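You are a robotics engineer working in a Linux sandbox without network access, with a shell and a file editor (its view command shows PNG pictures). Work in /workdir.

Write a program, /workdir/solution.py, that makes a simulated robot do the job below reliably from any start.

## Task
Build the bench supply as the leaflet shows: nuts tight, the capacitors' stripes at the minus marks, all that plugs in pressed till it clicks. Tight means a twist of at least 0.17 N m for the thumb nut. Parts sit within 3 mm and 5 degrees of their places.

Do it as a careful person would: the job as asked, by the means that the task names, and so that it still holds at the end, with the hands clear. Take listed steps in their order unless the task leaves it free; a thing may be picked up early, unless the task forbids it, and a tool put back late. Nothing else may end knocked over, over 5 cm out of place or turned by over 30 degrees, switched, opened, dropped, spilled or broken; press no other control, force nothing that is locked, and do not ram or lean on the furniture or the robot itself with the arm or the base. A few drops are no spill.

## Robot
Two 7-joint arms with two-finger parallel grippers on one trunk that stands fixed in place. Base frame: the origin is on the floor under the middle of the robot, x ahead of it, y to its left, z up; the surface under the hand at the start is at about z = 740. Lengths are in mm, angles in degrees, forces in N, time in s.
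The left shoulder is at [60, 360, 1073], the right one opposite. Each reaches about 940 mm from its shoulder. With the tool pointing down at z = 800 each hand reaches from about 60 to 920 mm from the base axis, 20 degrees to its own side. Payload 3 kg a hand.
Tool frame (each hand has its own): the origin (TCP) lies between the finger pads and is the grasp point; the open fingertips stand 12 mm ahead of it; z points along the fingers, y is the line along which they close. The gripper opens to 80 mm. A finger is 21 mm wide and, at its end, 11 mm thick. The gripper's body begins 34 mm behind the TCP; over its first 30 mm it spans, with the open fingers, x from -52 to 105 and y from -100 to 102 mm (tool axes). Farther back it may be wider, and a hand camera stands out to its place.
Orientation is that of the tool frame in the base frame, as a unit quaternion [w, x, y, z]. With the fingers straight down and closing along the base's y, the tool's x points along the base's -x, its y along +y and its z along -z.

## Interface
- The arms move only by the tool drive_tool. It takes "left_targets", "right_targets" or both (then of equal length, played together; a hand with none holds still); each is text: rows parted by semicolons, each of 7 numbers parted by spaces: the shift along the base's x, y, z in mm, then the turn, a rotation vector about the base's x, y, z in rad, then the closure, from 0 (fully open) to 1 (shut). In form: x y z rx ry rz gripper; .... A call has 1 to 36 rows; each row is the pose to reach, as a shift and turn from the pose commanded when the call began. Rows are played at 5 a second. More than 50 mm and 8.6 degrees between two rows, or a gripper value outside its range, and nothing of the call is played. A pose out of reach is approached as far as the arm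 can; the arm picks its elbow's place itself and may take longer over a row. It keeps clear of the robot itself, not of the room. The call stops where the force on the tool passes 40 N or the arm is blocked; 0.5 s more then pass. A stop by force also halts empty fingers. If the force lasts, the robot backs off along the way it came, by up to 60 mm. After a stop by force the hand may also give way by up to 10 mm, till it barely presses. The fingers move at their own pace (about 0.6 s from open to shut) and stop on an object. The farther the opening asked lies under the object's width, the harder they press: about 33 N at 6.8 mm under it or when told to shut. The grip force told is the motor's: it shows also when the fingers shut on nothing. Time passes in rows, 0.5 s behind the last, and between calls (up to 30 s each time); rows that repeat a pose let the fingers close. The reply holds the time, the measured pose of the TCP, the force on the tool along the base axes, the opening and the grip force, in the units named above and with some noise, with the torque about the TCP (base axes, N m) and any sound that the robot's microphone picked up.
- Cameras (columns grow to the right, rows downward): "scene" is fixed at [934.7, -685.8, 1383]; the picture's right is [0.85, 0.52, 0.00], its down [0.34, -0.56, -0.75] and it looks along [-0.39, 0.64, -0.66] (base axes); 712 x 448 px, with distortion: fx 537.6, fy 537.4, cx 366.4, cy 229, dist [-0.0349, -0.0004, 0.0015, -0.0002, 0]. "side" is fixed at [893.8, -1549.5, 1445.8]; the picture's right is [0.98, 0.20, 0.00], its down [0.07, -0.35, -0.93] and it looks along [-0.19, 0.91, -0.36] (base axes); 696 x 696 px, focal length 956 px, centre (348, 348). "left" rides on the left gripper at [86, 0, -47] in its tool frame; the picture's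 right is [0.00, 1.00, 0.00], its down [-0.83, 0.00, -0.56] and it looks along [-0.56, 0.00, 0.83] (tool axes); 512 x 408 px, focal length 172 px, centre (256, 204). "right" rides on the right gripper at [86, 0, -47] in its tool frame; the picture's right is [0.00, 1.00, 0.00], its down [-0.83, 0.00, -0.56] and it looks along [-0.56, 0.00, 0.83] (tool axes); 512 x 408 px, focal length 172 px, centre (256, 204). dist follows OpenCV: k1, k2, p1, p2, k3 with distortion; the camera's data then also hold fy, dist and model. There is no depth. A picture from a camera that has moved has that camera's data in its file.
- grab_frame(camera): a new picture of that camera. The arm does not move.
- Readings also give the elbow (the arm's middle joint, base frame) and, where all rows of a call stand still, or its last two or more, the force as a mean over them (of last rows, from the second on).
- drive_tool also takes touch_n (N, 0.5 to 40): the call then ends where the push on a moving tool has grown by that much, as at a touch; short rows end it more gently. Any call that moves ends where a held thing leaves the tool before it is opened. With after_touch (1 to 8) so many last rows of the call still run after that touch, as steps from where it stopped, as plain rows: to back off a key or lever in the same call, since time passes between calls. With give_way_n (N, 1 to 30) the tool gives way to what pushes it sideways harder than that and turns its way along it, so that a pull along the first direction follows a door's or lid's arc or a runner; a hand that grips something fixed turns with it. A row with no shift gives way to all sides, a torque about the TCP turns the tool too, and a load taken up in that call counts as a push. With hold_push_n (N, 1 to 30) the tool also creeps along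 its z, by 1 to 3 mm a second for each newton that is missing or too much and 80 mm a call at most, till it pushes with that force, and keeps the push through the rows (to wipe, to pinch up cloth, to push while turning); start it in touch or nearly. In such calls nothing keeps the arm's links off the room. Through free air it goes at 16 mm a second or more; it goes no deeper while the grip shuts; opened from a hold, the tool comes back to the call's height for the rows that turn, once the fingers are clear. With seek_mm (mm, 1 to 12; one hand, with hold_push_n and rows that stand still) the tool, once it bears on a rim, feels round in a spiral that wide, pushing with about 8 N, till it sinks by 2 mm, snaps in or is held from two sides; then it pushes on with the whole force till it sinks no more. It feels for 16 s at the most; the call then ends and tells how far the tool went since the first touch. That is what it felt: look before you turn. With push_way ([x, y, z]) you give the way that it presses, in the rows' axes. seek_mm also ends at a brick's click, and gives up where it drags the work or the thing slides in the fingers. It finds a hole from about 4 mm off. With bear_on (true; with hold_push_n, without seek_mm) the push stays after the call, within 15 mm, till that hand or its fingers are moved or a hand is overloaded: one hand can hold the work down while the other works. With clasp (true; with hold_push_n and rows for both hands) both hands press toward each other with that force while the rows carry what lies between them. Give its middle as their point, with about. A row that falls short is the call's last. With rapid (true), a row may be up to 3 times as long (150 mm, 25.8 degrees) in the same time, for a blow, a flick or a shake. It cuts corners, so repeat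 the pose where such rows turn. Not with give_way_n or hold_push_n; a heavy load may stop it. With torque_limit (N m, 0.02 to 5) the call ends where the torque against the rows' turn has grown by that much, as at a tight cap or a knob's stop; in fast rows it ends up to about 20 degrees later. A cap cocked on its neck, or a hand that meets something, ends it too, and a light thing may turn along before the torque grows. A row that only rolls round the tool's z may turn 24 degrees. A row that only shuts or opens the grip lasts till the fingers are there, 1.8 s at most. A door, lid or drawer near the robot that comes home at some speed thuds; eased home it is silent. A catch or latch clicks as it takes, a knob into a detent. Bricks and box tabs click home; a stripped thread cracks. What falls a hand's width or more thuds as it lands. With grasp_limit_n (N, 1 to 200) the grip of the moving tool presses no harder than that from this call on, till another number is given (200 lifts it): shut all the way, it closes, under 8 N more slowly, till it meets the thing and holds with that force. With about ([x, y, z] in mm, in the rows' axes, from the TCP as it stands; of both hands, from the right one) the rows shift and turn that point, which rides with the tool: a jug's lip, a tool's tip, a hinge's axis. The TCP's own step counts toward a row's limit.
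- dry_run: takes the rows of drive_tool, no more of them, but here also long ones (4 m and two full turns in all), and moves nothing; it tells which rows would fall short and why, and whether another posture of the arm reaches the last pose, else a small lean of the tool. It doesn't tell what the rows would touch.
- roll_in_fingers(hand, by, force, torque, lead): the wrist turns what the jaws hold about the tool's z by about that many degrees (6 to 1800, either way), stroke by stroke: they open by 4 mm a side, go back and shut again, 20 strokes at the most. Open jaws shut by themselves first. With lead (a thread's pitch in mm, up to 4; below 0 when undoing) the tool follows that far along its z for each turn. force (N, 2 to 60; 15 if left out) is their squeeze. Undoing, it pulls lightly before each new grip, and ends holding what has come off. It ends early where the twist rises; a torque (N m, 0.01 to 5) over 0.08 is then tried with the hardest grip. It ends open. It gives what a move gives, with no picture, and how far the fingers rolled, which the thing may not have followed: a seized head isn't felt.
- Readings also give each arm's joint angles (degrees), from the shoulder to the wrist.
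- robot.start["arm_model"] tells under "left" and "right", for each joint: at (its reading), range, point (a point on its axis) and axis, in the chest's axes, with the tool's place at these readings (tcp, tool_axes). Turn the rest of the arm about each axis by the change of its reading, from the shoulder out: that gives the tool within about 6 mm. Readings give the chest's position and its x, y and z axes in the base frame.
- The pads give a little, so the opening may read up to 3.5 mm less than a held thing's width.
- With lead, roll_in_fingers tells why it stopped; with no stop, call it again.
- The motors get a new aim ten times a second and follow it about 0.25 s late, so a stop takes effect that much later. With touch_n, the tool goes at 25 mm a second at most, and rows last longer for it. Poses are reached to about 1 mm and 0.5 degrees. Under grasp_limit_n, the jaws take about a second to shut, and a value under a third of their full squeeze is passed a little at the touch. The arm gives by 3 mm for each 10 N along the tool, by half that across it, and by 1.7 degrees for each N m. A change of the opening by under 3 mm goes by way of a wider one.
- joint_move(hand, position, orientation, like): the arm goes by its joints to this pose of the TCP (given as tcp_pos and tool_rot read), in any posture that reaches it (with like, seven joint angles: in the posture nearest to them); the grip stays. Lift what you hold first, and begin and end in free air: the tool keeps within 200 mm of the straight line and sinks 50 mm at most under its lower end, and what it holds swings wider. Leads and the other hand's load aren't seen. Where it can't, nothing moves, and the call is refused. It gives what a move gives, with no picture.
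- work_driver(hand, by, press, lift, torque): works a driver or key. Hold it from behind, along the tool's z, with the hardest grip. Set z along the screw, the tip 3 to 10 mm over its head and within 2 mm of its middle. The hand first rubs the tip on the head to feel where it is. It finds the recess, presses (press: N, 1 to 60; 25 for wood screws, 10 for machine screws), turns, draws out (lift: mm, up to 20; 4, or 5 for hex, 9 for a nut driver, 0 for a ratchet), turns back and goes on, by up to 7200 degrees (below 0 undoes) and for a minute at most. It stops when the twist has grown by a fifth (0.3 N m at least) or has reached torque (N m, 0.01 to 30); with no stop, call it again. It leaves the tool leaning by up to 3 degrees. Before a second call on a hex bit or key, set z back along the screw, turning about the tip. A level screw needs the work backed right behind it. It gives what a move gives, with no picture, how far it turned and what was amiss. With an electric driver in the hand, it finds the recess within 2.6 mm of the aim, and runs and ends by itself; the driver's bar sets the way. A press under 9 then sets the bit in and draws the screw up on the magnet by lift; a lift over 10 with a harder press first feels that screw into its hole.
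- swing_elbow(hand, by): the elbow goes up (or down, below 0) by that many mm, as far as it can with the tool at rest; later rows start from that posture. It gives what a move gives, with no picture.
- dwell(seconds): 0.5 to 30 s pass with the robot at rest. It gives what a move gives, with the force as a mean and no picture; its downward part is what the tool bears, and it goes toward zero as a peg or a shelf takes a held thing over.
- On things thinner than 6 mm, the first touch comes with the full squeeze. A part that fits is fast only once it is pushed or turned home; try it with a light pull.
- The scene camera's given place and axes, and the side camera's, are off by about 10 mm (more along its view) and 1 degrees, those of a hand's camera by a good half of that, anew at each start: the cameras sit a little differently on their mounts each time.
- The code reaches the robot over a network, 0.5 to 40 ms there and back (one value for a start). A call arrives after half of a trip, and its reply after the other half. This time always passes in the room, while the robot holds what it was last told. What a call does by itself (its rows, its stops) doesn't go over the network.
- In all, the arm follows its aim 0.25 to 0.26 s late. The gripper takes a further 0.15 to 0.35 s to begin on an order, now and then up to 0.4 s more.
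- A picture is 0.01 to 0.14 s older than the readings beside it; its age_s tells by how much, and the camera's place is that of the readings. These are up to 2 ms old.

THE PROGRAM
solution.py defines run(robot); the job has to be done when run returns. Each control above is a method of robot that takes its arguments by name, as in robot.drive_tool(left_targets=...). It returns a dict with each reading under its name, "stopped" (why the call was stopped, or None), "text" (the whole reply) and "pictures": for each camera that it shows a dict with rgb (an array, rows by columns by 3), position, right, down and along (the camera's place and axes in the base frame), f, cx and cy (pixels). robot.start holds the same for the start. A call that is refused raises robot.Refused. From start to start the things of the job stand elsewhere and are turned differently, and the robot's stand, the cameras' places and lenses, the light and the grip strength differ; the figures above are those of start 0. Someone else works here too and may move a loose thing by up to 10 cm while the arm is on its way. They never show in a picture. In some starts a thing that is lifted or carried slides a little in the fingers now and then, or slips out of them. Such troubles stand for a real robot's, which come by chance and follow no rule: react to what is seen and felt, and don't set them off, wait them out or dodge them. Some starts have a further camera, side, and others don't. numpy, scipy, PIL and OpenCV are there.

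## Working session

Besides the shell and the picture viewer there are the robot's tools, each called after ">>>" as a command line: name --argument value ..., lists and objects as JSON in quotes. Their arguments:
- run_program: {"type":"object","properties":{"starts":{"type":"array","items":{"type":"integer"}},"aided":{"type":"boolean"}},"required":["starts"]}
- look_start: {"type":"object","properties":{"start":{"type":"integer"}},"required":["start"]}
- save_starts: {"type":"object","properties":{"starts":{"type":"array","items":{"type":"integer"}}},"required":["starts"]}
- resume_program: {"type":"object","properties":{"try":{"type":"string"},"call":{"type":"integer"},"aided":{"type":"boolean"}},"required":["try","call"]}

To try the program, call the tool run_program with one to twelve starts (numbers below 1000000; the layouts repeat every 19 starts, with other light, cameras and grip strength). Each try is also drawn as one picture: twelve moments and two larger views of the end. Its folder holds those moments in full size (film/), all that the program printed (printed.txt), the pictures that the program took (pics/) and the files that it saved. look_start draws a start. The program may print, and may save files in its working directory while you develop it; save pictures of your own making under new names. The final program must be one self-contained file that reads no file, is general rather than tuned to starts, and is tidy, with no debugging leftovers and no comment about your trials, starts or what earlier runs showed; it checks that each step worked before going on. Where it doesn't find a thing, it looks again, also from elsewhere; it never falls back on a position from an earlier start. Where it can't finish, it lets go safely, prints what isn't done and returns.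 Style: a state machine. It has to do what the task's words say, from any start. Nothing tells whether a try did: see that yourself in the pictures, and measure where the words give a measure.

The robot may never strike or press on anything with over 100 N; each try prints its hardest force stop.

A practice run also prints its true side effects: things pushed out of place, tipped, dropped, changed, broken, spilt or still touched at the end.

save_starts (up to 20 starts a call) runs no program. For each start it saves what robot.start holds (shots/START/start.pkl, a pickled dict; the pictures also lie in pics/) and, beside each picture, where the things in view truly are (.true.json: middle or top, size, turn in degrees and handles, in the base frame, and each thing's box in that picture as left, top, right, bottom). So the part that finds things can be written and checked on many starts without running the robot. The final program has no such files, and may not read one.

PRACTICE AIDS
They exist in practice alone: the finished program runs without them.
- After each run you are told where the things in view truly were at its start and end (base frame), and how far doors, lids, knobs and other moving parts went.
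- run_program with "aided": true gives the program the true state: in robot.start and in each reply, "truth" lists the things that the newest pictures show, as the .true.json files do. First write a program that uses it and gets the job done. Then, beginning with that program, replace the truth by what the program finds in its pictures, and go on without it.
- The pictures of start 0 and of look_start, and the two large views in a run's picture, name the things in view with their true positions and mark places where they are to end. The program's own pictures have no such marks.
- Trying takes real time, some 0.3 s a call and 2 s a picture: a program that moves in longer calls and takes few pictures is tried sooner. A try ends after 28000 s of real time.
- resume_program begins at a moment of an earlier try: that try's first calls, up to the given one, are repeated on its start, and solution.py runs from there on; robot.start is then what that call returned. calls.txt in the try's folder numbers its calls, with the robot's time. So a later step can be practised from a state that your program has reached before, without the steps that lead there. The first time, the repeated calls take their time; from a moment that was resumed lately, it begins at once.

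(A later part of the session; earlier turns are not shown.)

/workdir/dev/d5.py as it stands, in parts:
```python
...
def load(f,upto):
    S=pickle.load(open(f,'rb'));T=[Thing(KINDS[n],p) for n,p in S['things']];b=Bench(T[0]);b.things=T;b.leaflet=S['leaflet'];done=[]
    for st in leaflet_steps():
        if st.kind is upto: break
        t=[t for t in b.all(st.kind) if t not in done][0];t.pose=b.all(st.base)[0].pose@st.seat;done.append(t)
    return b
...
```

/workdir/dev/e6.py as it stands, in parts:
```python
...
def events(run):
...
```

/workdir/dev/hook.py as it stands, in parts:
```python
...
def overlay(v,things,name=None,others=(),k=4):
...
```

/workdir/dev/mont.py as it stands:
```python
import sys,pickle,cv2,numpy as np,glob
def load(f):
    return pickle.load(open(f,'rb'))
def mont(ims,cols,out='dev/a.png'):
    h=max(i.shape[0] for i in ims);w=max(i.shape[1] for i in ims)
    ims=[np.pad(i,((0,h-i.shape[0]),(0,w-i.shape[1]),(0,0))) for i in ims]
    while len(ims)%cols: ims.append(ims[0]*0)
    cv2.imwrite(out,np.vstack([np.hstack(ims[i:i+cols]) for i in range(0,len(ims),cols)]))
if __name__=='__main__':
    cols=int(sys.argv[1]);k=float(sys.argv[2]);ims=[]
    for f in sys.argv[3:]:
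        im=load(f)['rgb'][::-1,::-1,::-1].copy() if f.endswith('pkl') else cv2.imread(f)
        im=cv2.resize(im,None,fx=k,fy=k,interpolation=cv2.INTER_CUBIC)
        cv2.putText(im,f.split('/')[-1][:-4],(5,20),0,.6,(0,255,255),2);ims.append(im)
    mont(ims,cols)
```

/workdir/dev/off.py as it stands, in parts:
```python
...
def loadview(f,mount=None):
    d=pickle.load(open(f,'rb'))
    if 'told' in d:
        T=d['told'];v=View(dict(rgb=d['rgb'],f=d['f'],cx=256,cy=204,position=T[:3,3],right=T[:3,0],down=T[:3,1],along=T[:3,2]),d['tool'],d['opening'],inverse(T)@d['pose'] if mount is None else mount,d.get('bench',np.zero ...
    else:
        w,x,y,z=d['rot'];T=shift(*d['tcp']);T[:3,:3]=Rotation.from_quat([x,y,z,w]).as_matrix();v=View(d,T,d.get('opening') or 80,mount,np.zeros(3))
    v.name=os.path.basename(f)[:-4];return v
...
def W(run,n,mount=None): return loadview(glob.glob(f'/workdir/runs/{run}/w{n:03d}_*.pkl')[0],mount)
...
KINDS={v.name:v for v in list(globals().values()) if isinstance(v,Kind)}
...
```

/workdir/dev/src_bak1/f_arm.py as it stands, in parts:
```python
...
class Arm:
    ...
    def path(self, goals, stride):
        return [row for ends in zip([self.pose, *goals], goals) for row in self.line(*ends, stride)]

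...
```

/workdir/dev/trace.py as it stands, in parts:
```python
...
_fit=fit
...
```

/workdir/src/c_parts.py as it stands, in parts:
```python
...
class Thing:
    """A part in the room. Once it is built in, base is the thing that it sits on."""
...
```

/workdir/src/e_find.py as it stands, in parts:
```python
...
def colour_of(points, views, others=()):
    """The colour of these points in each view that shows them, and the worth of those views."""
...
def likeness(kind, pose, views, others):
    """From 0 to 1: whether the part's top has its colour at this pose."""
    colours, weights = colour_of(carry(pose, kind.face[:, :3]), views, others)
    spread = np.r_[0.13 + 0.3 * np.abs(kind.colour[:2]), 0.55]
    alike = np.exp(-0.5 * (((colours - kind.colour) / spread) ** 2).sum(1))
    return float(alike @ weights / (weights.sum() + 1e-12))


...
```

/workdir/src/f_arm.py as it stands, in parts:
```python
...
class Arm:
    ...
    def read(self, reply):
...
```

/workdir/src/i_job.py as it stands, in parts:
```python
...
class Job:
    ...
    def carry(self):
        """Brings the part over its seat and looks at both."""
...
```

>>> run_program --starts '[6,9,11,12,14]'

```text
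start 6: the program ran to its end; ended at 407 s after 139 calls; force stops 0; side effects: none; picture: runs/020_start6/film.png
truly, at the start (base frame, mm): supply chassis middle [610.0, -56.0, 774.0], turned -46.0 degrees; ring transformer middle [361.0, 83.0, 755.0], turned -49.0 degrees; clamp disc middle [427.0, 46.0, 746.0], turned -45.0 degrees; board spacer middle [526.0, 108.0, 747.0], turned -77.0 degrees; board spacer middle [467.0, 151.0, 747.0], turned -71.0 degrees; regulator board middle [576.0, 187.0, 757.0], turned -45.0 degrees; cooling fan middle [866.0, -321.0, 760.0], turned -53.0 degrees; thumb nut middle [442.0, 217.0, 748.0], turned -51.0 degrees; thumb nut middle [420.0, 119.0, 748.0], turned -58.0 degrees; thumb nut middle [480.0, 85.0, 748.0], turned -21.0 degrees; smoothing capacitor middle [732.0, -286.0, 765.0], turned -45.0 degrees; smoothing capacitor middle [770.0, -325.0, 765.0], turned -45.0 degrees; square rectifier middle [694.0, -248.0, 755.0], turned -45.0 degrees; cube relay middle [750.0, -192.0, 780.0], turned -45.0 degrees; fuse carrier middle [786.0, -228.0, 765.0], turned -45.0 degrees; heat sink middle [824.0, -265.0, 791.0], turned -45.0 degrees
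truly, at the end (base frame, mm): supply chassis middle [611.0, -59.0, 774.0], turned -46.0 degrees; ring transformer middle [361.0, 83.0, 755.0], turned -49.0 degrees; clamp disc middle [427.0, 46.0, 746.0], turned -45.0 degrees; board spacer middle [526.0, 108.0, 747.0], turned -77.0 degrees; board spacer middle [467.0, 151.0, 747.0], turned -71.0 degrees; regulator board middle [576.0, 187.0, 757.0], turned -45.0 degrees; cooling fan middle [866.0, -321.0, 760.0], turned -53.0 degrees; thumb nut middle [442.0, 217.0, 748.0], turned -51.0 degrees; thumb nut middle [420.0, 119.0, 748.0], turned -58.0 degrees; thumb nut middle [480.0, 85.0, 748.0], turned -21.0 degrees; smoothing capacitor middle [732.0, -286.0, 765.0], turned -45.0 degrees; smoothing capacitor middle [770.0, -325.0, 765.0], turned -45.0 degrees; square rectifier middle [694.0, -248.0, 755.0], turned -45.0 degrees; cube relay middle [750.0, -192.0, 780.0], turned -45.0 degrees; fuse carrier middle [786.0, -228.0, 765.0], turned -45.0 degrees; heat sink middle [824.0, -265.0, 791.0], turned -45.0 degrees

start 9: the program ran to its end; ended at 547 s after 155 calls; force stops 0; side effects: none; picture: runs/020_start9/film.png
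truly, at the start (base frame, mm): supply chassis middle [581.0, -73.0, 774.0], turned -50.0 degrees; ring transformer middle [357.0, 88.0, 755.0], turned -40.0 degrees; clamp disc middle [429.0, 32.0, 746.0], turned -52.0 degrees; board spacer middle [554.0, 138.0, 747.0], turned -41.0 degrees; board spacer middle [489.0, 156.0, 747.0], turned -16.0 degrees; regulator board middle [576.0, 187.0, 757.0], turned -45.0 degrees; cooling fan middle [890.0, -266.0, 760.0], turned -20.0 degrees; thumb nut middle [406.0, 152.0, 748.0], turned -49.0 degrees; thumb nut middle [442.0, 99.0, 748.0], turned -56.0 degrees; thumb nut middle [504.0, 96.0, 748.0], turned -41.0 degrees; smoothing capacitor middle [732.0, -286.0, 765.0], turned -45.0 degrees; smoothing capacitor middle [770.0, -325.0, 765.0], turned -45.0 degrees; square rectifier middle [694.0, -248.0, 755.0], turned -45.0 degrees; cube relay middle [750.0, -192.0, 780.0], turned -45.0 degrees; fuse carrier middle [786.0, -228.0, 765.0], turned -45.0 degrees; heat sink middle [824.0, -265.0, 791.0], turned -45.0 degrees
truly, at the end (base frame, mm): supply chassis middle [581.0, -73.0, 774.0], turned -50.0 degrees; ring transformer middle [357.0, 88.0, 755.0], turned -40.0 degrees; clamp disc middle [429.0, 32.0, 746.0], turned -52.0 degrees; board spacer middle [554.0, 138.0, 747.0], turned -41.0 degrees; board spacer middle [489.0, 156.0, 747.0], turned -16.0 degrees; regulator board middle [576.0, 187.0, 757.0], turned -45.0 degrees; cooling fan middle [890.0, -266.0, 760.0], turned -20.0 degrees; thumb nut middle [406.0, 152.0, 748.0], turned -49.0 degrees; thumb nut middle [442.0, 99.0, 748.0], turned -56.0 degrees; thumb nut middle [504.0, 96.0, 748.0], turned -41.0 degrees; smoothing capacitor middle [732.0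, -286.0, 765.0], turned -45.0 degrees; smoothing capacitor middle [770.0, -325.0, 765.0], turned -45.0 degrees; square rectifier middle [694.0, -248.0, 755.0], turned -45.0 degrees; cube relay middle [750.0, -192.0, 780.0], turned -45.0 degrees; fuse carrier middle [786.0, -228.0, 765.0], turned -45.0 degrees; heat sink middle [824.0, -265.0, 791.0], turned -45.0 degrees

start 11: the program crashed; ended at 10 s after 6 calls; force stops 0; side effects: none; picture: runs/020_start11/film.png
truly, at the start (base frame, mm): supply chassis middle [600.0, -72.0, 774.0], turned -51.0 degrees; ring transformer middle [389.0, 93.0, 755.0], turned -39.0 degrees; clamp disc middle [424.0, 12.0, 746.0], turned -54.0 degrees; board spacer middle [460.0, 227.0, 747.0], turned -21.0 degrees; board spacer middle [494.0, 148.0, 747.0], turned -22.0 degrees; regulator board middle [576.0, 187.0, 757.0], turned -45.0 degrees; cooling fan middle [920.0, -167.0, 760.0], turned -44.0 degrees; thumb nut middle [422.0, 152.0, 748.0], turned -40.0 degrees; thumb nut middle [460.0, 117.0, 748.0], turned -31.0 degrees; thumb nut middle [541.0, 115.0, 748.0], turned -49.0 degrees; smoothing capacitor middle [732.0, -286.0, 765.0], turned -45.0 degrees; smoothing capacitor middle [770.0, -325.0, 765.0], turned -45.0 degrees; square rectifier middle [694.0, -248.0, 755.0], turned -45.0 degrees; cube relay middle [750.0, -192.0, 780.0], turned -45.0 degrees; fuse carrier middle [786.0, -228.0, 765.0], turned -45.0 degrees; heat sink middle [824.0, -265.0, 791.0], turned -45.0 degrees
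truly, at the end (base frame, mm): supply chassis middle [600.0, -72.0, 774.0], turned -51.0 degrees; ring transformer middle [389.0, 93.0, 755.0], turned -39.0 degrees; clamp disc middle [424.0, 12.0, 746.0], turned -54.0 degrees; board spacer middle [460.0, 227.0, 747.0], turned -21.0 degrees; board spacer middle [494.0, 148.0, 747.0], turned -22.0 degrees; regulator board middle [576.0, 187.0, 757.0], turned -45.0 degrees; cooling fan middle [920.0, -167.0, 760.0], turned -44.0 degrees; thumb nut middle [422.0, 152.0, 748.0], turned -40.0 degrees; thumb nut middle [460.0, 117.0, 748.0], turned -31.0 degrees; thumb nut middle [541.0, 115.0, 748.0], turned -49.0 degrees; smoothing capacitor middle [732.0, -286.0, 765.0], turned -45.0 degrees; smoothing capacitor middle [770.0, -325.0, 765.0], turned -45.0 degrees; square rectifier middle [694.0, -248.0, 755.0], turned -45.0 degrees; cube relay middle [750.0, -192.0, 780.0], turned -45.0 degrees; fuse carrier middle [786.0, -228.0, 765.0], turned -45.0 degrees; heat sink middle [824.0, -265.0, 791.0], turned -45.0 degrees
Traceback (most recent call last):
  File "solution.py", line 1581, in run
    j.choose();j.pick();j.carry();arm=j.arm
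               ~~~~~~^^
  File "solution.py", line 1531, in g
    try: r=f(self,*a)
           ~^^^^^^^^^
  File "solution.py", line 1205, in pick
    raise Trouble(f"the {thing.kind.name} is no longer where it was")
<run_path>.Trouble: the panel is no longer where it was

start 12: the program ran to its end; ended at 554 s after 153 calls; force stops 0; side effects: none; picture: runs/020_start12/film.png
truly, at the start (base frame, mm): supply chassis middle [600.0, -52.0, 774.0], turned -48.0 degrees; ring transformer middle [366.0, 99.0, 755.0], turned -58.0 degrees; clamp disc middle [405.0, 32.0, 746.0], turned -39.0 degrees; board spacer middle [464.0, 223.0, 747.0], turned -55.0 degrees; board spacer middle [528.0, 122.0, 747.0], turned -75.0 degrees; regulator board middle [576.0, 187.0, 757.0], turned -45.0 degrees; cooling fan middle [927.0, -207.0, 760.0], turned -66.0 degrees; thumb nut middle [414.0, 185.0, 748.0], turned -48.0 degrees; thumb nut middle [453.0, 139.0, 748.0], turned -61.0 degrees; thumb nut middle [480.0, 95.0, 748.0], turned -44.0 degrees; smoothing capacitor middle [732.0, -286.0, 765.0], turned -45.0 degrees; smoothing capacitor middle [770.0, -325.0, 765.0], turned -45.0 degrees; square rectifier middle [694.0, -248.0, 755.0], turned -45.0 degrees; cube relay middle [750.0, -192.0, 780.0], turned -45.0 degrees; fuse carrier middle [786.0, -228.0, 765.0], turned -45.0 degrees; heat sink middle [824.0, -265.0, 791.0], turned -45.0 degrees
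truly, at the end (base frame, mm): supply chassis middle [590.0, -59.0, 774.0], turned -49.0 degrees; ring transformer middle [366.0, 99.0, 755.0], turned -58.0 degrees; clamp disc middle [405.0, 32.0, 746.0], turned -39.0 degrees; board spacer middle [464.0, 223.0, 747.0], turned -55.0 degrees; board spacer middle [528.0, 122.0, 747.0], turned -75.0 degrees; regulator board middle [576.0, 187.0, 757.0], turned -45.0 degrees; cooling fan middle [927.0, -207.0, 760.0], turned -66.0 degrees; thumb nut middle [414.0, 185.0, 748.0], turned -48.0 degrees; thumb nut middle [453.0, 139.0, 748.0], turned -61.0 degrees; thumb nut middle [480.0, 95.0, 748.0], turned -44.0 degrees; smoothing capacitor middle [732.0, -286.0, 765.0], turned -45.0 degrees; smoothing capacitor middle [770.0, -325.0, 765.0], turned -45.0 degrees; square rectifier middle [694.0, -248.0, 755.0], turned -45.0 degrees; cube relay middle [750.0, -192.0, 780.0], turned -45.0 degrees; fuse carrier middle [786.0, -228.0, 765.0], turned -45.0 degrees; heat sink middle [824.0, -265.0, 791.0], turned -45.0 degrees

start 14: the program crashed; ended at 11 s after 6 calls; force stops 0; side effects: none; picture: runs/020_start14/film.png
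truly, at the start (base frame, mm): supply chassis middle [602.0, -76.0, 774.0], turned -47.0 degrees; ring transformer middle [370.0, 83.0, 755.0], turned -53.0 degrees; clamp disc middle [412.0, 15.0, 746.0], turned -82.0 degrees; board spacer middle [468.0, 216.0, 747.0], turned -39.0 degrees; board spacer middle [504.0, 72.0, 747.0], turned -59.0 degrees; regulator board middle [576.0, 187.0, 757.0], turned -45.0 degrees; cooling fan middle [860.0, -317.0, 760.0], turned -58.0 degrees; thumb nut middle [403.0, 148.0, 748.0], turned -28.0 degrees; thumb nut middle [477.0, 120.0, 748.0], turned -43.0 degrees; thumb nut middle [534.0, 109.0, 748.0], turned -23.0 degrees; smoothing capacitor middle [732.0, -286.0, 765.0], turned -45.0 degrees; smoothing capacitor middle [770.0, -325.0, 765.0], turned -45.0 degrees; square rectifier middle [694.0, -248.0, 755.0], turned -45.0 degrees; cube relay middle [750.0, -192.0, 780.0], turned -45.0 degrees; fuse carrier middle [786.0, -228.0, 765.0], turned -45.0 degrees; heat sink middle [824.0, -265.0, 791.0], turned -45.0 degrees
truly, at the end (base frame, mm): supply chassis middle [602.0, -76.0, 774.0], turned -47.0 degrees; ring transformer middle [370.0, 83.0, 755.0], turned -53.0 degrees; clamp disc middle [412.0, 15.0, 746.0], turned -82.0 degrees; board spacer middle [468.0, 216.0, 747.0], turned -39.0 degrees; board spacer middle [504.0, 72.0, 747.0], turned -59.0 degrees; regulator board middle [576.0, 187.0, 757.0], turned -45.0 degrees; cooling fan middle [860.0, -317.0, 760.0], turned -58.0 degrees; thumb nut middle [403.0, 148.0, 748.0], turned -28.0 degrees; thumb nut middle [477.0, 120.0, 748.0], turned -43.0 degrees; thumb nut middle [534.0, 109.0, 748.0], turned -23.0 degrees; smoothing capacitor middle [732.0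, -286.0, 765.0], turned -45.0 degrees; smoothing capacitor middle [770.0, -325.0, 765.0], turned -45.0 degrees; square rectifier middle [694.0, -248.0, 755.0], turned -45.0 degrees; cube relay middle [750.0, -192.0, 780.0], turned -45.0 degrees; fuse carrier middle [786.0, -228.0, 765.0], turned -45.0 degrees; heat sink middle [824.0, -265.0, 791.0], turned -45.0 degrees
Traceback (most recent call last):
  File "solution.py", line 1581, in run
    j.choose();j.pick();j.carry();arm=j.arm
               ~~~~~~^^
  File "solution.py", line 1531, in g
    try: r=f(self,*a)
           ~^^^^^^^^^
  File "solution.py", line 1205, in pick
    raise Trouble(f"the {thing.kind.name} is no longer where it was")
<run_path>.Trouble: the panel is no longer where it was
```

```bash
cd /workdir; python3 -c "
import pickle
for s in (6,9,11,12,14): print(pickle.load(open(f'runs/019_start{s}/st_039.pkl','rb'))['key'])"; grep -h "^plan" runs/020_start1[14]/log.txt | cut -c100-; for s in 6 9 12; do echo == $s; grep "^T \|^END\|^!!" runs/020_start$s/log.txt | sed "s/'//g; s/\[ */[/g; s/  */ /g; s/ F\[[^]]*\]//g" | cut -c1-140; done
```

```text
[525.3, 186.5, 1051.9]
[607.0, 176.0, 1074.0]
[585.1, 200.6, 1093.4]
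[485.9, 251.2, 1092.2]
[531.4, 175.7, 989.3]
cpu 0 [712.2 23.7 0.0 | yaw 53.6 tilt 0.0]
cpu 0 [711.0 11.8 0.0 | yaw 52.4 tilt 0.0]
== 6
T 0 up 4.4 [] aim 0.0 1.8 f15 [] [0.21 1.41 0.18] [-0.4 -0. 0.1] SEEK [snap] [-0.19 -1.56 -0.57] [0.5 -0.2 -0.1]
T 1 up 4.2 [] aim -0.5 -0.5 f4 [pop] [-0.04 0.15 1.26] [-0.4 0.4 0. ]
T 2 up 3.6 [] aim 1.5 -0.2 f4 [snap] [0.21 -0.18 0.62] [-0.5 0.3 0.3]
T 3 up 8.3 [pop] aim 0.1 -1.6 f4 [snap] [0.6 -0.94 0.42] [-0.3 0.1 0.2]
T 4 up 5.1 [pop] aim -1.5 -1.2 f15 [] [-0.68 -1.25 -0.25] [-0. 0.1 -0.2] SEEK [] [-0.45 -1.26 -1.49] [0.6 -0.1 0.2]
T 5 up 1.1 [] aim 0.0 -0.3 f15 [] [-1.32 -1.63 -0.71] [-0.2 0.4 -1. ] SEEK [] [-2.29 -6.28 -1.43] [0.4 -0.1 -0.9]
T 6 up -0.1 [] aim 1.3 0.7 f15 [] [-1.59 -0.6 -0.71] [-0.4 0.6 -0.3] SEEK [] [1.1 -0.42 -2.18] [-0. 0.4 1.8]
T 7 up 2.0 [] aim 1.7 -0.9 f15 [] [0.46 -1.09 -2.13] [0.4 -0.1 0.3] SEEK [] [-2.88 -5.01 -3.64] [0.9 -0.6 -2.5]
T 8 up -1.3 [] aim -2.2 -1.3 f15 [] [-1.99 -4.88 -1.68] [-0.7 -0.2 -0.6] SEEK [snap] [-3.12 -8.16 -2.55] [-0. 0.1 -2.2]
T 9 up 4.7 [] aim 0.7 0.7 f4 [pop] [0.08 0.43 5.89] [-0.2 0.4 -0.3]
T 10 up 5.9 [] aim -2.2 -1.7 f15 [] [-1. -0.51 4.72] [0.4 0. 0.5] SEEK [] [-3.41 -2.22 4.89] [0.2 -0.2 -0.9]
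T 11 up 4.6 [] aim 0.5 -1.6 f15 [] [0.11 -2.07 5.22] [-0. -0.3 0.3] SEEK [] [0.1 -5.11 -0.13] [-2.5 -0.3 -0.7]
T 12 up 4.9 [] aim 0.3 1.2 f15 [] [0.24 -0.02 -3.09] [-0.1 -0. -0.1] SEEK [snap] [-0.15 -4.32 -3.72] [0.9 -0. -0.1]
T 13 up 4.1 [] aim 1.4 1.1 f15 [] [3.03 1.92 -2.54] [0.2 0.3 0.1] SEEK [] [2.81 -0.01 -3.1 ] [0.4 0.3 -0.1]
T 14 up 4.1 [pop] aim 0.8 -1.6 f15 [] [1.44 -0.78 5.31] [-0.1 -0. 0.2] SEEK [snap] [3.29 0.78 -2.92] [0.3 -0.1 -0.6]
T 15 up 3.8 [] aim 0.1 -1.3 f15 [] [1.13 -0.1 -2.83] [0.1 0.3 -0.2] SEEK [pop] [2.23 0.52 -2.9 ] [-0. 0. 0.6]
T 16 up -1.0 [] aim 0.4 -1.5 f9 [snap] [1.39 -1.94 -2.34] [-0.2 0.1 -0.3]
T 17 up 1.4 [pop] aim -1.9 -1.1 f9 [snap] [0.34 -1.42 -3.17] [0.3 -0. 0.3]
T 18 up 0.6 [pop] aim 2.5 -0.9 f15 [] [1.1 -0.5 -2.3] [-0.3 0.4 0.2] SEEK [snap] [0.57 -4.26 -3.78] [0.9 0.1 -0.2]
T 19 up 3.8 [] aim 1.0 -1.5 f9 [pop] [1.38 -1.11 -1.82] [-0.3 0.6 0. ]
T 20 up 2.0 [] aim 0.1 0.3 f15 [] [2. 0.42 -3.24] [0.3 0.1 -0.1] SEEK [] [3.59 0.86 -5.03] [1.9 -0.6 1. ]
T 21 up 1.7 [] aim -0.5 -0.9 f15 [] [2.91 -0.38 -2.63] [-0.2 -0.6 0.3] SEEK [] [3.09 -0.54 -2.98] [-0. -0.3 0.6]
!! TROUBLE press Trouble(a catch has not clicked)
END []
== 9
T 0 up 4.3 [] aim -1.7 -0.8 f9 [snap] [0.07 0.3 -0.38] [0.6 -0.1 0. ]
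T 1 up 8.7 [pop] aim -2.2 0.6 f15 [] [-0.93 1.23 -0.71] [0.3 -0.1 -0.1] SEEK [] [-0.73 1.56 -3.17] [0.4 -0.2 -0.1]
T 2 up 1.6 [] aim -1.1 1.0 f15 [] [-0.38 1.98 -2.81] [-0.3 0. 0.4] SEEK [] [-2.5 1. -3.16] [0.4 0. -0.1]
T 3 up 1.4 [] aim -1.2 -1.7 f15 [] [-2.29 -1.68 -2.57] [-0.1 0.2 -0.1] SEEK [] [-1.54 -2.71 -3.42] [0.4 0.2 0. ]
T 4 up -0.1 [] aim 1.8 0.1 f15 [] [-0.28 -0.11 -2.28] [-0.1 -0. 0. ] SEEK [] [-0.16 -1.34 -2.78] [-0.1 -0.3 0.6]
T 5 up 2.0 [] aim 0.8 -0.6 f15 [] [-1.07 2.11 -3.92] [0.5 0.2 -0.5] SEEK [] [1.36 2.24 -3.79] [0.1 0.3 1.6]
T 6 up -3.2 [] aim 1.0 -0.1 f15 [] [1.3 3.1 -4.11] [0.3 -0.1 0.2] SEEK [] [-0.66 4.39 -4.81] [0.3 -0.1 -0.7]
T 7 up 2.2 [] aim 2.4 -0.1 f15 [] [0.66 3.65 -4.26] [0.3 -0. 0.2] SEEK [] [1.64 2.83 -4.32] [0.4 -0.1 1. ]
T 8 up -3.1 [] aim 2.0 -1.9 f15 [] [2.87 -0.05 4.03] [-0.2 -0.1 0. ] SEEK [] [2.78 -3.74 -4.14] [0. -0.1 -0.1]
T 9 up 6.7 [] aim -0.7 -1.9 f15 [] [-1.63 -3.59 -4.06] [-0.3 -0.1 -0.1] SEEK [] [-6.01 -5.32 -4.34] [0. -0.1 -0.7]
T 10 up -1.0 [] aim -0.6 -1.7 f15 [] [-0.2 -3.43 -4.05] [-0.4 0.1 -0.2] SEEK [] [-4.13 -8.03 -4.49] [0.1 0. 1. ]
T 11 up 2.2 [] aim -1.2 0.9 f15 [] [-1.37 1. 3.87] [-0. 0.1 0.9] SEEK [] [-0.92 5.93 -4.71] [1. 0.1 -0.2]
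T 12 up 5.0 [] aim 1.0 -1.1 f15 [] [0.1 -2.54 -4.01] [-0.4 -0. -0.1] SEEK [] [-2.71 -4.74 -4.81] [0.2 -0.2 -0.9]
T 13 up 2.3 [] aim -1.7 -1.0 f15 [] [-1.84 -2.38 -4.26] [-0.3 -0.1 -0.2] SEEK [] [-4.21 -4.34 -4.59] [-0. -0.3 -0.3]
T 14 up 0.9 [] aim -0.9 -0.5 f15 [] [-0.56 -1.91 -3.68] [-0.7 0.1 -0.1] SEEK [] [-2.59 -3.35 -4.28] [-0.1 -0. -0.2]
T 15 up 1.8 [] aim 2.0 0.3 f15 [] [3.23 -1.38 -4.17] [-0.2 -0.1 0.2] SEEK [] [1.08 -2.71 -4.76] [0.3 -0. 0.3]
T 16 up -0.5 [] aim -1.7 1.0 f15 [] [-1.51 -0.84 -4.15] [-0.4 0.1 0.2] SEEK [] [-4.99 -2.32 -4.81] [0.3 -0.1 -0.7]
T 17 up 0.3 [] aim 2.4 0.7 f15 [] [2.81 -0.33 -3.89] [-0.6 0.1 0.1] SEEK [] [0.14 -2.42 -4.51] [-0.3 0. -0.7]
T 18 up -0.0 [] aim -0.6 0.0 f15 [] [0.1 0.27 -4.69] [-0. 0. 0.2] SEEK [] [-4.07 -1.01 -4.81] [0.2 -0.2 -1. ]
T 19 up 1.6 [] aim 0.6 -0.2 f15 [] [0.88 0.07 -4.31] [-0.3 0. 0.2] SEEK [] [-5.01 -1.95 -4.2 ] [-0.4 0.2 -0.9]
T 20 up -0.2 [] aim -0.5 -1.7 f15 [] [-0.77 -0.27 -4.74] [0. -0.1 -0.9] SEEK [] [-3.79 -3.58 -4.64] [0. -0.1 1. ]
T 21 up 1.2 [] aim -0.8 1.9 f15 [] [0.41 0.29 -3.83] [-0.6 -0. 0.3] SEEK [] [0. -6.81 -4.55] [0.2 -0.1 0.3]
!! TROUBLE press Trouble(a catch has not clicked)
END []
== 12
T first seek [-0.25 0.24 -0.17] [0.3 -0. 0.1] [snap]
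T 0 up 1.7 [] aim -2.4 -1.0 f4 [pop] [-0.97 -0.5 2.01] [-0.2 0.2 0. ]
T 1 up 6.4 [] aim 0.9 0.6 f9 [snap] [-0.34 -0.21 -0.13] [0. 0.5 0. ]
T 2 up 5.1 [pop] aim 0.1 -0.1 f15 [] [-0.09 0.28 -0.64] [0.4 0.2 -0.4] SEEK [] [0.49 -1.12 -1.15] [0.5 -1.3 0.7]
T 3 up 2.7 [] aim -2.2 -0.3 f15 [] [-0.63 -0.53 -0.63] [-0.2 -0.2 -0.1] SEEK [] [-2.43 -2.06 -1.54] [0.2 -0.8 -2.2]
T 4 up -0.9 [] aim -1.1 -1.5 f15 [] [-3.09 -2.04 -1.01] [0. 0.3 -0.6] SEEK [] [-4. -2.98 -2.41] [0.2 -0.2 -1.3]
T 5 up 2.1 [] aim -1.1 -0.0 f15 [] [-3.26 -0.7 -1.89] [-0.3 0.4 0. ] SEEK [] [-2.71 -1.19 -2.66] [0.2 -0.1 0.2]
T 6 up -1.2 [] aim 1.3 0.3 f15 [] [-1.85 -0.34 -2.02] [-0.5 0.4 0.4] SEEK [] [-3.19 -3.12 -2.99] [0.5 0.1 -0.5]
T 7 up 6.7 [] aim -1.3 1.1 f15 [] [0.03 1.73 4.84] [0.2 -0.1 0.2] SEEK [] [1.46 3.33 -2.69] [-0.1 -0. -0.4]
T 8 up 4.0 [] aim 0.3 -0.4 f15 [] [0.31 2.09 -3.33] [0.4 -0.1 -1.1] SEEK [] [1.54 1.13 -2.79] [-0.1 -0. -1.3]
T 9 up 1.5 [] aim 1.1 -1.8 f15 [] [1.47 -0.58 -3.27] [0.3 -0. 0.2] SEEK [] [2.58 0.08 -2.48] [-0.3 0.1 0.7]
T 10 up 3.7 [] aim 2.4 -1.6 f15 [] [2.4 -0.37 -3.21] [0.1 0. 0.2] SEEK [] [-3.03 -4.14 -3.82] [0.9 0. -2.9]
T 11 up 2.7 [] aim 1.6 -0.4 f15 [] [1.63 -1.65 -2.95] [0. -0.1 -0.1] SEEK [] [-4.33 -4.99 -3.81] [0.8 -0.3 -4.5]
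T 12 up -1.3 [] aim -2.0 -0.1 f15 [] [-1.33 -1.98 -2.53] [-0.3 0. -0.2] SEEK [] [-3.4 -3.61 -3.88] [0.7 0.3 1. ]
T 13 up 1.3 [] aim -0.8 0.5 f15 [] [-0.04 0. -3.47] [0.3 -0. -0.5] SEEK [] [1.7 -1.58 -3.59] [0.6 -0.1 1.5]
T 14 up -0.8 [] aim 0.0 -1.3 f15 [] [0.21 -1.69 -2.69] [-0.1 -0. -0.5] SEEK [] [-3.53 -3.71 -4.07] [0.9 -0.1 -0.1]
T 15 up 1.6 [] aim -0.6 -0.5 f15 [] [-0.46 -2.04 -3.15] [0. -0.1 -0.4] SEEK [] [-2.8 -3.79 -3.33] [0.4 -0.1 -0.3]
T 16 up 0.4 [] aim 0.5 0.4 f15 [] [0.97 -0.22 -3.1 ] [0.1 -0.2 -0.5] SEEK [] [0.2 0.23 -5.47] [2.2 -0.4 2.8]
T 17 up -0.9 [] aim 1.9 -0.8 f15 [] [3.53 -2.1 -2.65] [-0.4 -0.2 0.8] SEEK [] [-3.91 -5.62 -4.04] [1. 0.3 1. ]
T 18 up -0.1 [] aim -0.8 1.1 f15 [] [-0.3 1.21 -2.78] [-0.2 -0.1 0. ] SEEK [] [-5.42 -2.94 -4.05] [0.9 -0.3 0.3]
T 19 up 2.4 [] aim 1.4 -1.7 f15 [] [1.77 -1.46 -3.31] [0.2 -0.2 0. ] SEEK [] [-4.12 -5.37 -3.7 ] [0.7 -0.1 -0.1]
T 20 up -1.4 [] aim -2.1 1.4 f15 [] [-2.64 -0.73 -2.12] [-0.8 -0.1 -0.3] SEEK [] [-4.96 -4.58 -3.46] [0.5 0.2 1.2]
T 21 up 2.8 [] aim 0.2 -0.5 f15 [] [-0.82 -0.96 -2.63] [-0.3 0. -0.2] SEEK [] [-4.63 -4.53 -3.48] [0.4 0. 0.4]
!! TROUBLE press Trouble(a catch has not clicked)
END []
```

```bash
cd /workdir && export OMP_NUM_THREADS=1 && grep -h "^judge\|^   #" runs/020_start1[14]/log.txt | cut -c1-150; python3 - <<'E'
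exec(open('dev/off.py').read())
ims=[]
for run,n in(('020_start11',1),('020_start14',1),('020_start6',1),('020_start6',2)):
    v=W(run,n);ims.append(v.rgb[::-1,::-1,::-1].copy())
mont(ims,2,'dev/a.png')
E
```

```text
   #1 t=3 drive l n=11 last=[-235.1, 199.4, -43.4]  -> 349.3 399.7 308.7 F[0.0, -0.1, 0.6] M[0.02, -0.06, -0.02] op 79.9 g 0 
   #2 t=5 drive r n=9 last=[-135.4, -196.8, 1.9]  -> 350.0 -399.7 309.5 F[-0.8, 0.4, 0.2] M[0.01, 0.03, 0.02] op 80.0 g 0 
   #3 t=6 drive l n=2 last=[0.7, 0.3, 1.3]  -> 350.8 399.9 309.5 F[0.9, -0.3, -0.3] M[0.0, 0.02, 0.01] op 79.9 g 0 
   #3 dry_run {} every row is in reach
   #4 t=10 drive r n=18 last=[313.4, 459.3, -218.5]  -> 663.5 59.9 91.4 F[-0.1, -0.3, 0.2] M[0.0, 0.03, -0.03] op 31.6 g 0 
judge pick panel [0.6 0.7 0. ] -0.1 0.12
   #1 t=3 drive l n=11 last=[-181.4, 224.3, 60.7]  -> 349.6 398.9 310.0 F[-0.2, -0.7, -0.8] M[-0.02, -0.01, 0.0] op 80.3 g 0 
   #2 t=5 drive r n=9 last=[-121.4, -158.3, 34.5]  -> 350.7 -398.7 310.9 F[0.6, -0.5, 0.5] M[-0.01, 0.0, 0.0] op 79.9 g 0 
   #3 t=6 drive l n=2 last=[0.4, 1.1, 0.0]  -> 350.5 400.0 309.8 F[0.9, -0.4, 0.1] M[-0.01, 0.03, -0.01] op 80.3 g 0 
   #3 dry_run {} every row is in reach
   #4 t=10 drive r n=18 last=[312.2, 447.5, -219.9]  -> 660.3 47.2 89.5 F[0.4, -0.6, 0.5] M[0.02, 0.02, -0.03] op 31.3 g 0 
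judge pick panel [-0.8 -0.7  0. ] -0.0 0.10
```

View /workdir/dev/a.png

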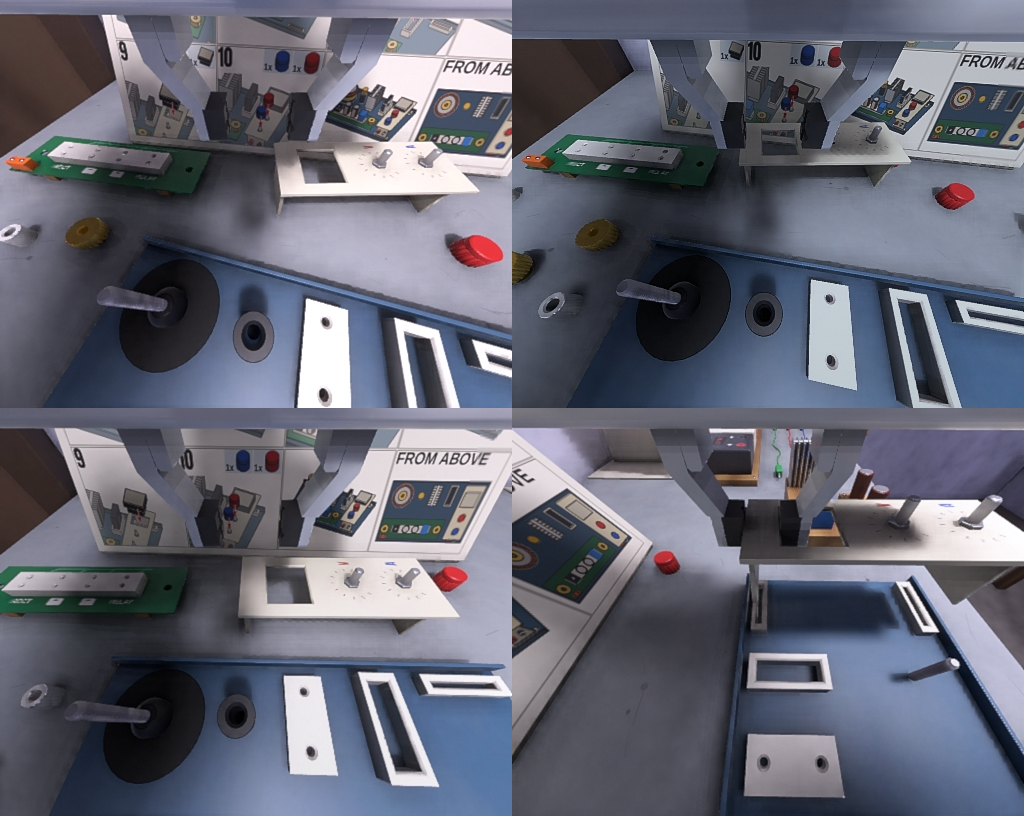

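```bash
cd /workdir && export OMP_NUM_THREADS=1
cat > dev/e7.py <<'E'
exec(open('/workdir/dev/e6.py').read().split("if __name__")[0])
import collections
R=collections.defaultdict(list);ims=collections.defaultdict(list)
for run in sorted(os.path.basename(p) for p in glob.glob('runs/01[69]_*')):
    seen=set()
    for st,plan,name,grip in events(run):
        if st!='pick' or plan['pose'].tobytes() in seen: continue
        seen.add(plan['pose'].tobytes());v=loadview(f'runs/{run}/{name}.pkl');K=KINDS[plan['kind']]
        p,q=_fit(K,plan['pose'],[v],reaches=(3,2,1.5));c,w=colour_of(carry(p,K.face[:,:3]),[v])
        if len(c): R[K.name].append([q,*c[0],likeness(K,p,[v],())])
        if len(ims[K.name])<int(sys.argv[1]) and run>'019':
            a=overlay(v,[Thing(K,p)]);ims[K.name].append(cv2.resize(a,(240,200)))
for k,r in R.items():
    r=np.array(r);print('%-13s n%2d'%(k,len(r)),'share',np.percentile(r[:,0],[0,50]).round(2),'col',np.median(r[:,1:4],0).round(2),'sd',r[:,1:4].std(0).round(2),'model',KINDS[k].colour,'like',np.percentile(r[:,4],[0,50]).round(2))
mont([i for k in sys.argv[2:] for i in ims[k]],5,'dev/a.png')
E
python3 dev/e7.py 5 spacer "thumb nut" capacitor rectifier "fuse carrier" | sed 's/  */ /g'
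```

```text
Traceback (most recent call last):
  File "/workdir/dev/e7.py", line 9, in <module>
    p,q=_fit(K,plan['pose'],[v],reaches=(3,2,1.5));c,w=colour_of(carry(p,K.face[:,:3]),[v])
        ^^^^
NameError: name '_fit' is not defined. Did you mean: 'fit'?
```

View /workdir/dev/a.png

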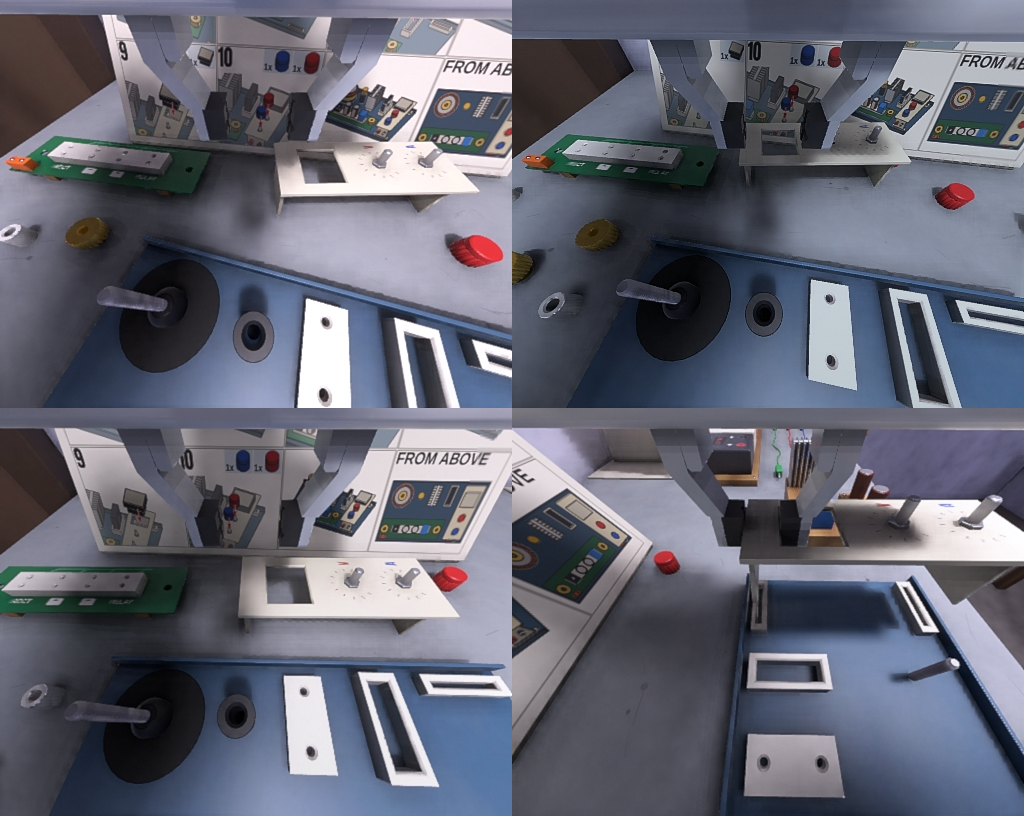

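```bash
cd /workdir; wc -l src/*.py dev/*.py; ls runs | tail -30
```

```text
   108 src/a_geom.py
   100 src/b_shapes.py
   108 src/c_parts.py
   185 src/d_view.py
   139 src/e_find.py
   139 src/f_arm.py
   127 src/g_bench.py
   176 src/h_plan.py
   401 src/i_job.py
    45 dev/ba.py
    16 dev/crop.py
    29 dev/d1.py
    28 dev/d2.py
    21 dev/d3.py
     7 dev/d4.py
    27 dev/d5.py
    13 dev/e3.py
    29 dev/e4.py
    31 dev/e5.py
    25 dev/e6.py
    15 dev/e7.py
    66 dev/geo.py
    40 dev/hook.py
    17 dev/leaf.py
    53 dev/lib0.py
   111 dev/meas.py
    21 dev/meas2.py
    34 dev/meas3.py
    57 dev/meas4.py
    11 dev/mk.py
    36 dev/mock.py
    15 dev/mont.py
    16 dev/o1.py
    34 dev/off.py
    22 dev/tab.py
    51 dev/trace.py
    22 dev/tri.py
    27 dev/x1.py
    20 dev/x2.py
    60 dev/x20.py
    31 dev/x21.py
    22 dev/x3.py
     9 dev/x4.py
    53 dev/x5.py
    20 dev/x6.py
    56 dev/xl.py
  2673 total
014_start0
014_start2
014_start5
014_start8
015_start0
015_start1
015_start4
015_start8
016_start0
016_start1
016_start4
016_start8
017_start0
017_start2
017_start3
017_start5
018_start0
018_start2
018_start3
018_start5
019_start11
019_start12
019_start14
019_start6
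019_start9
020_start11
020_start12
020_start14
020_start6
020_start9
```

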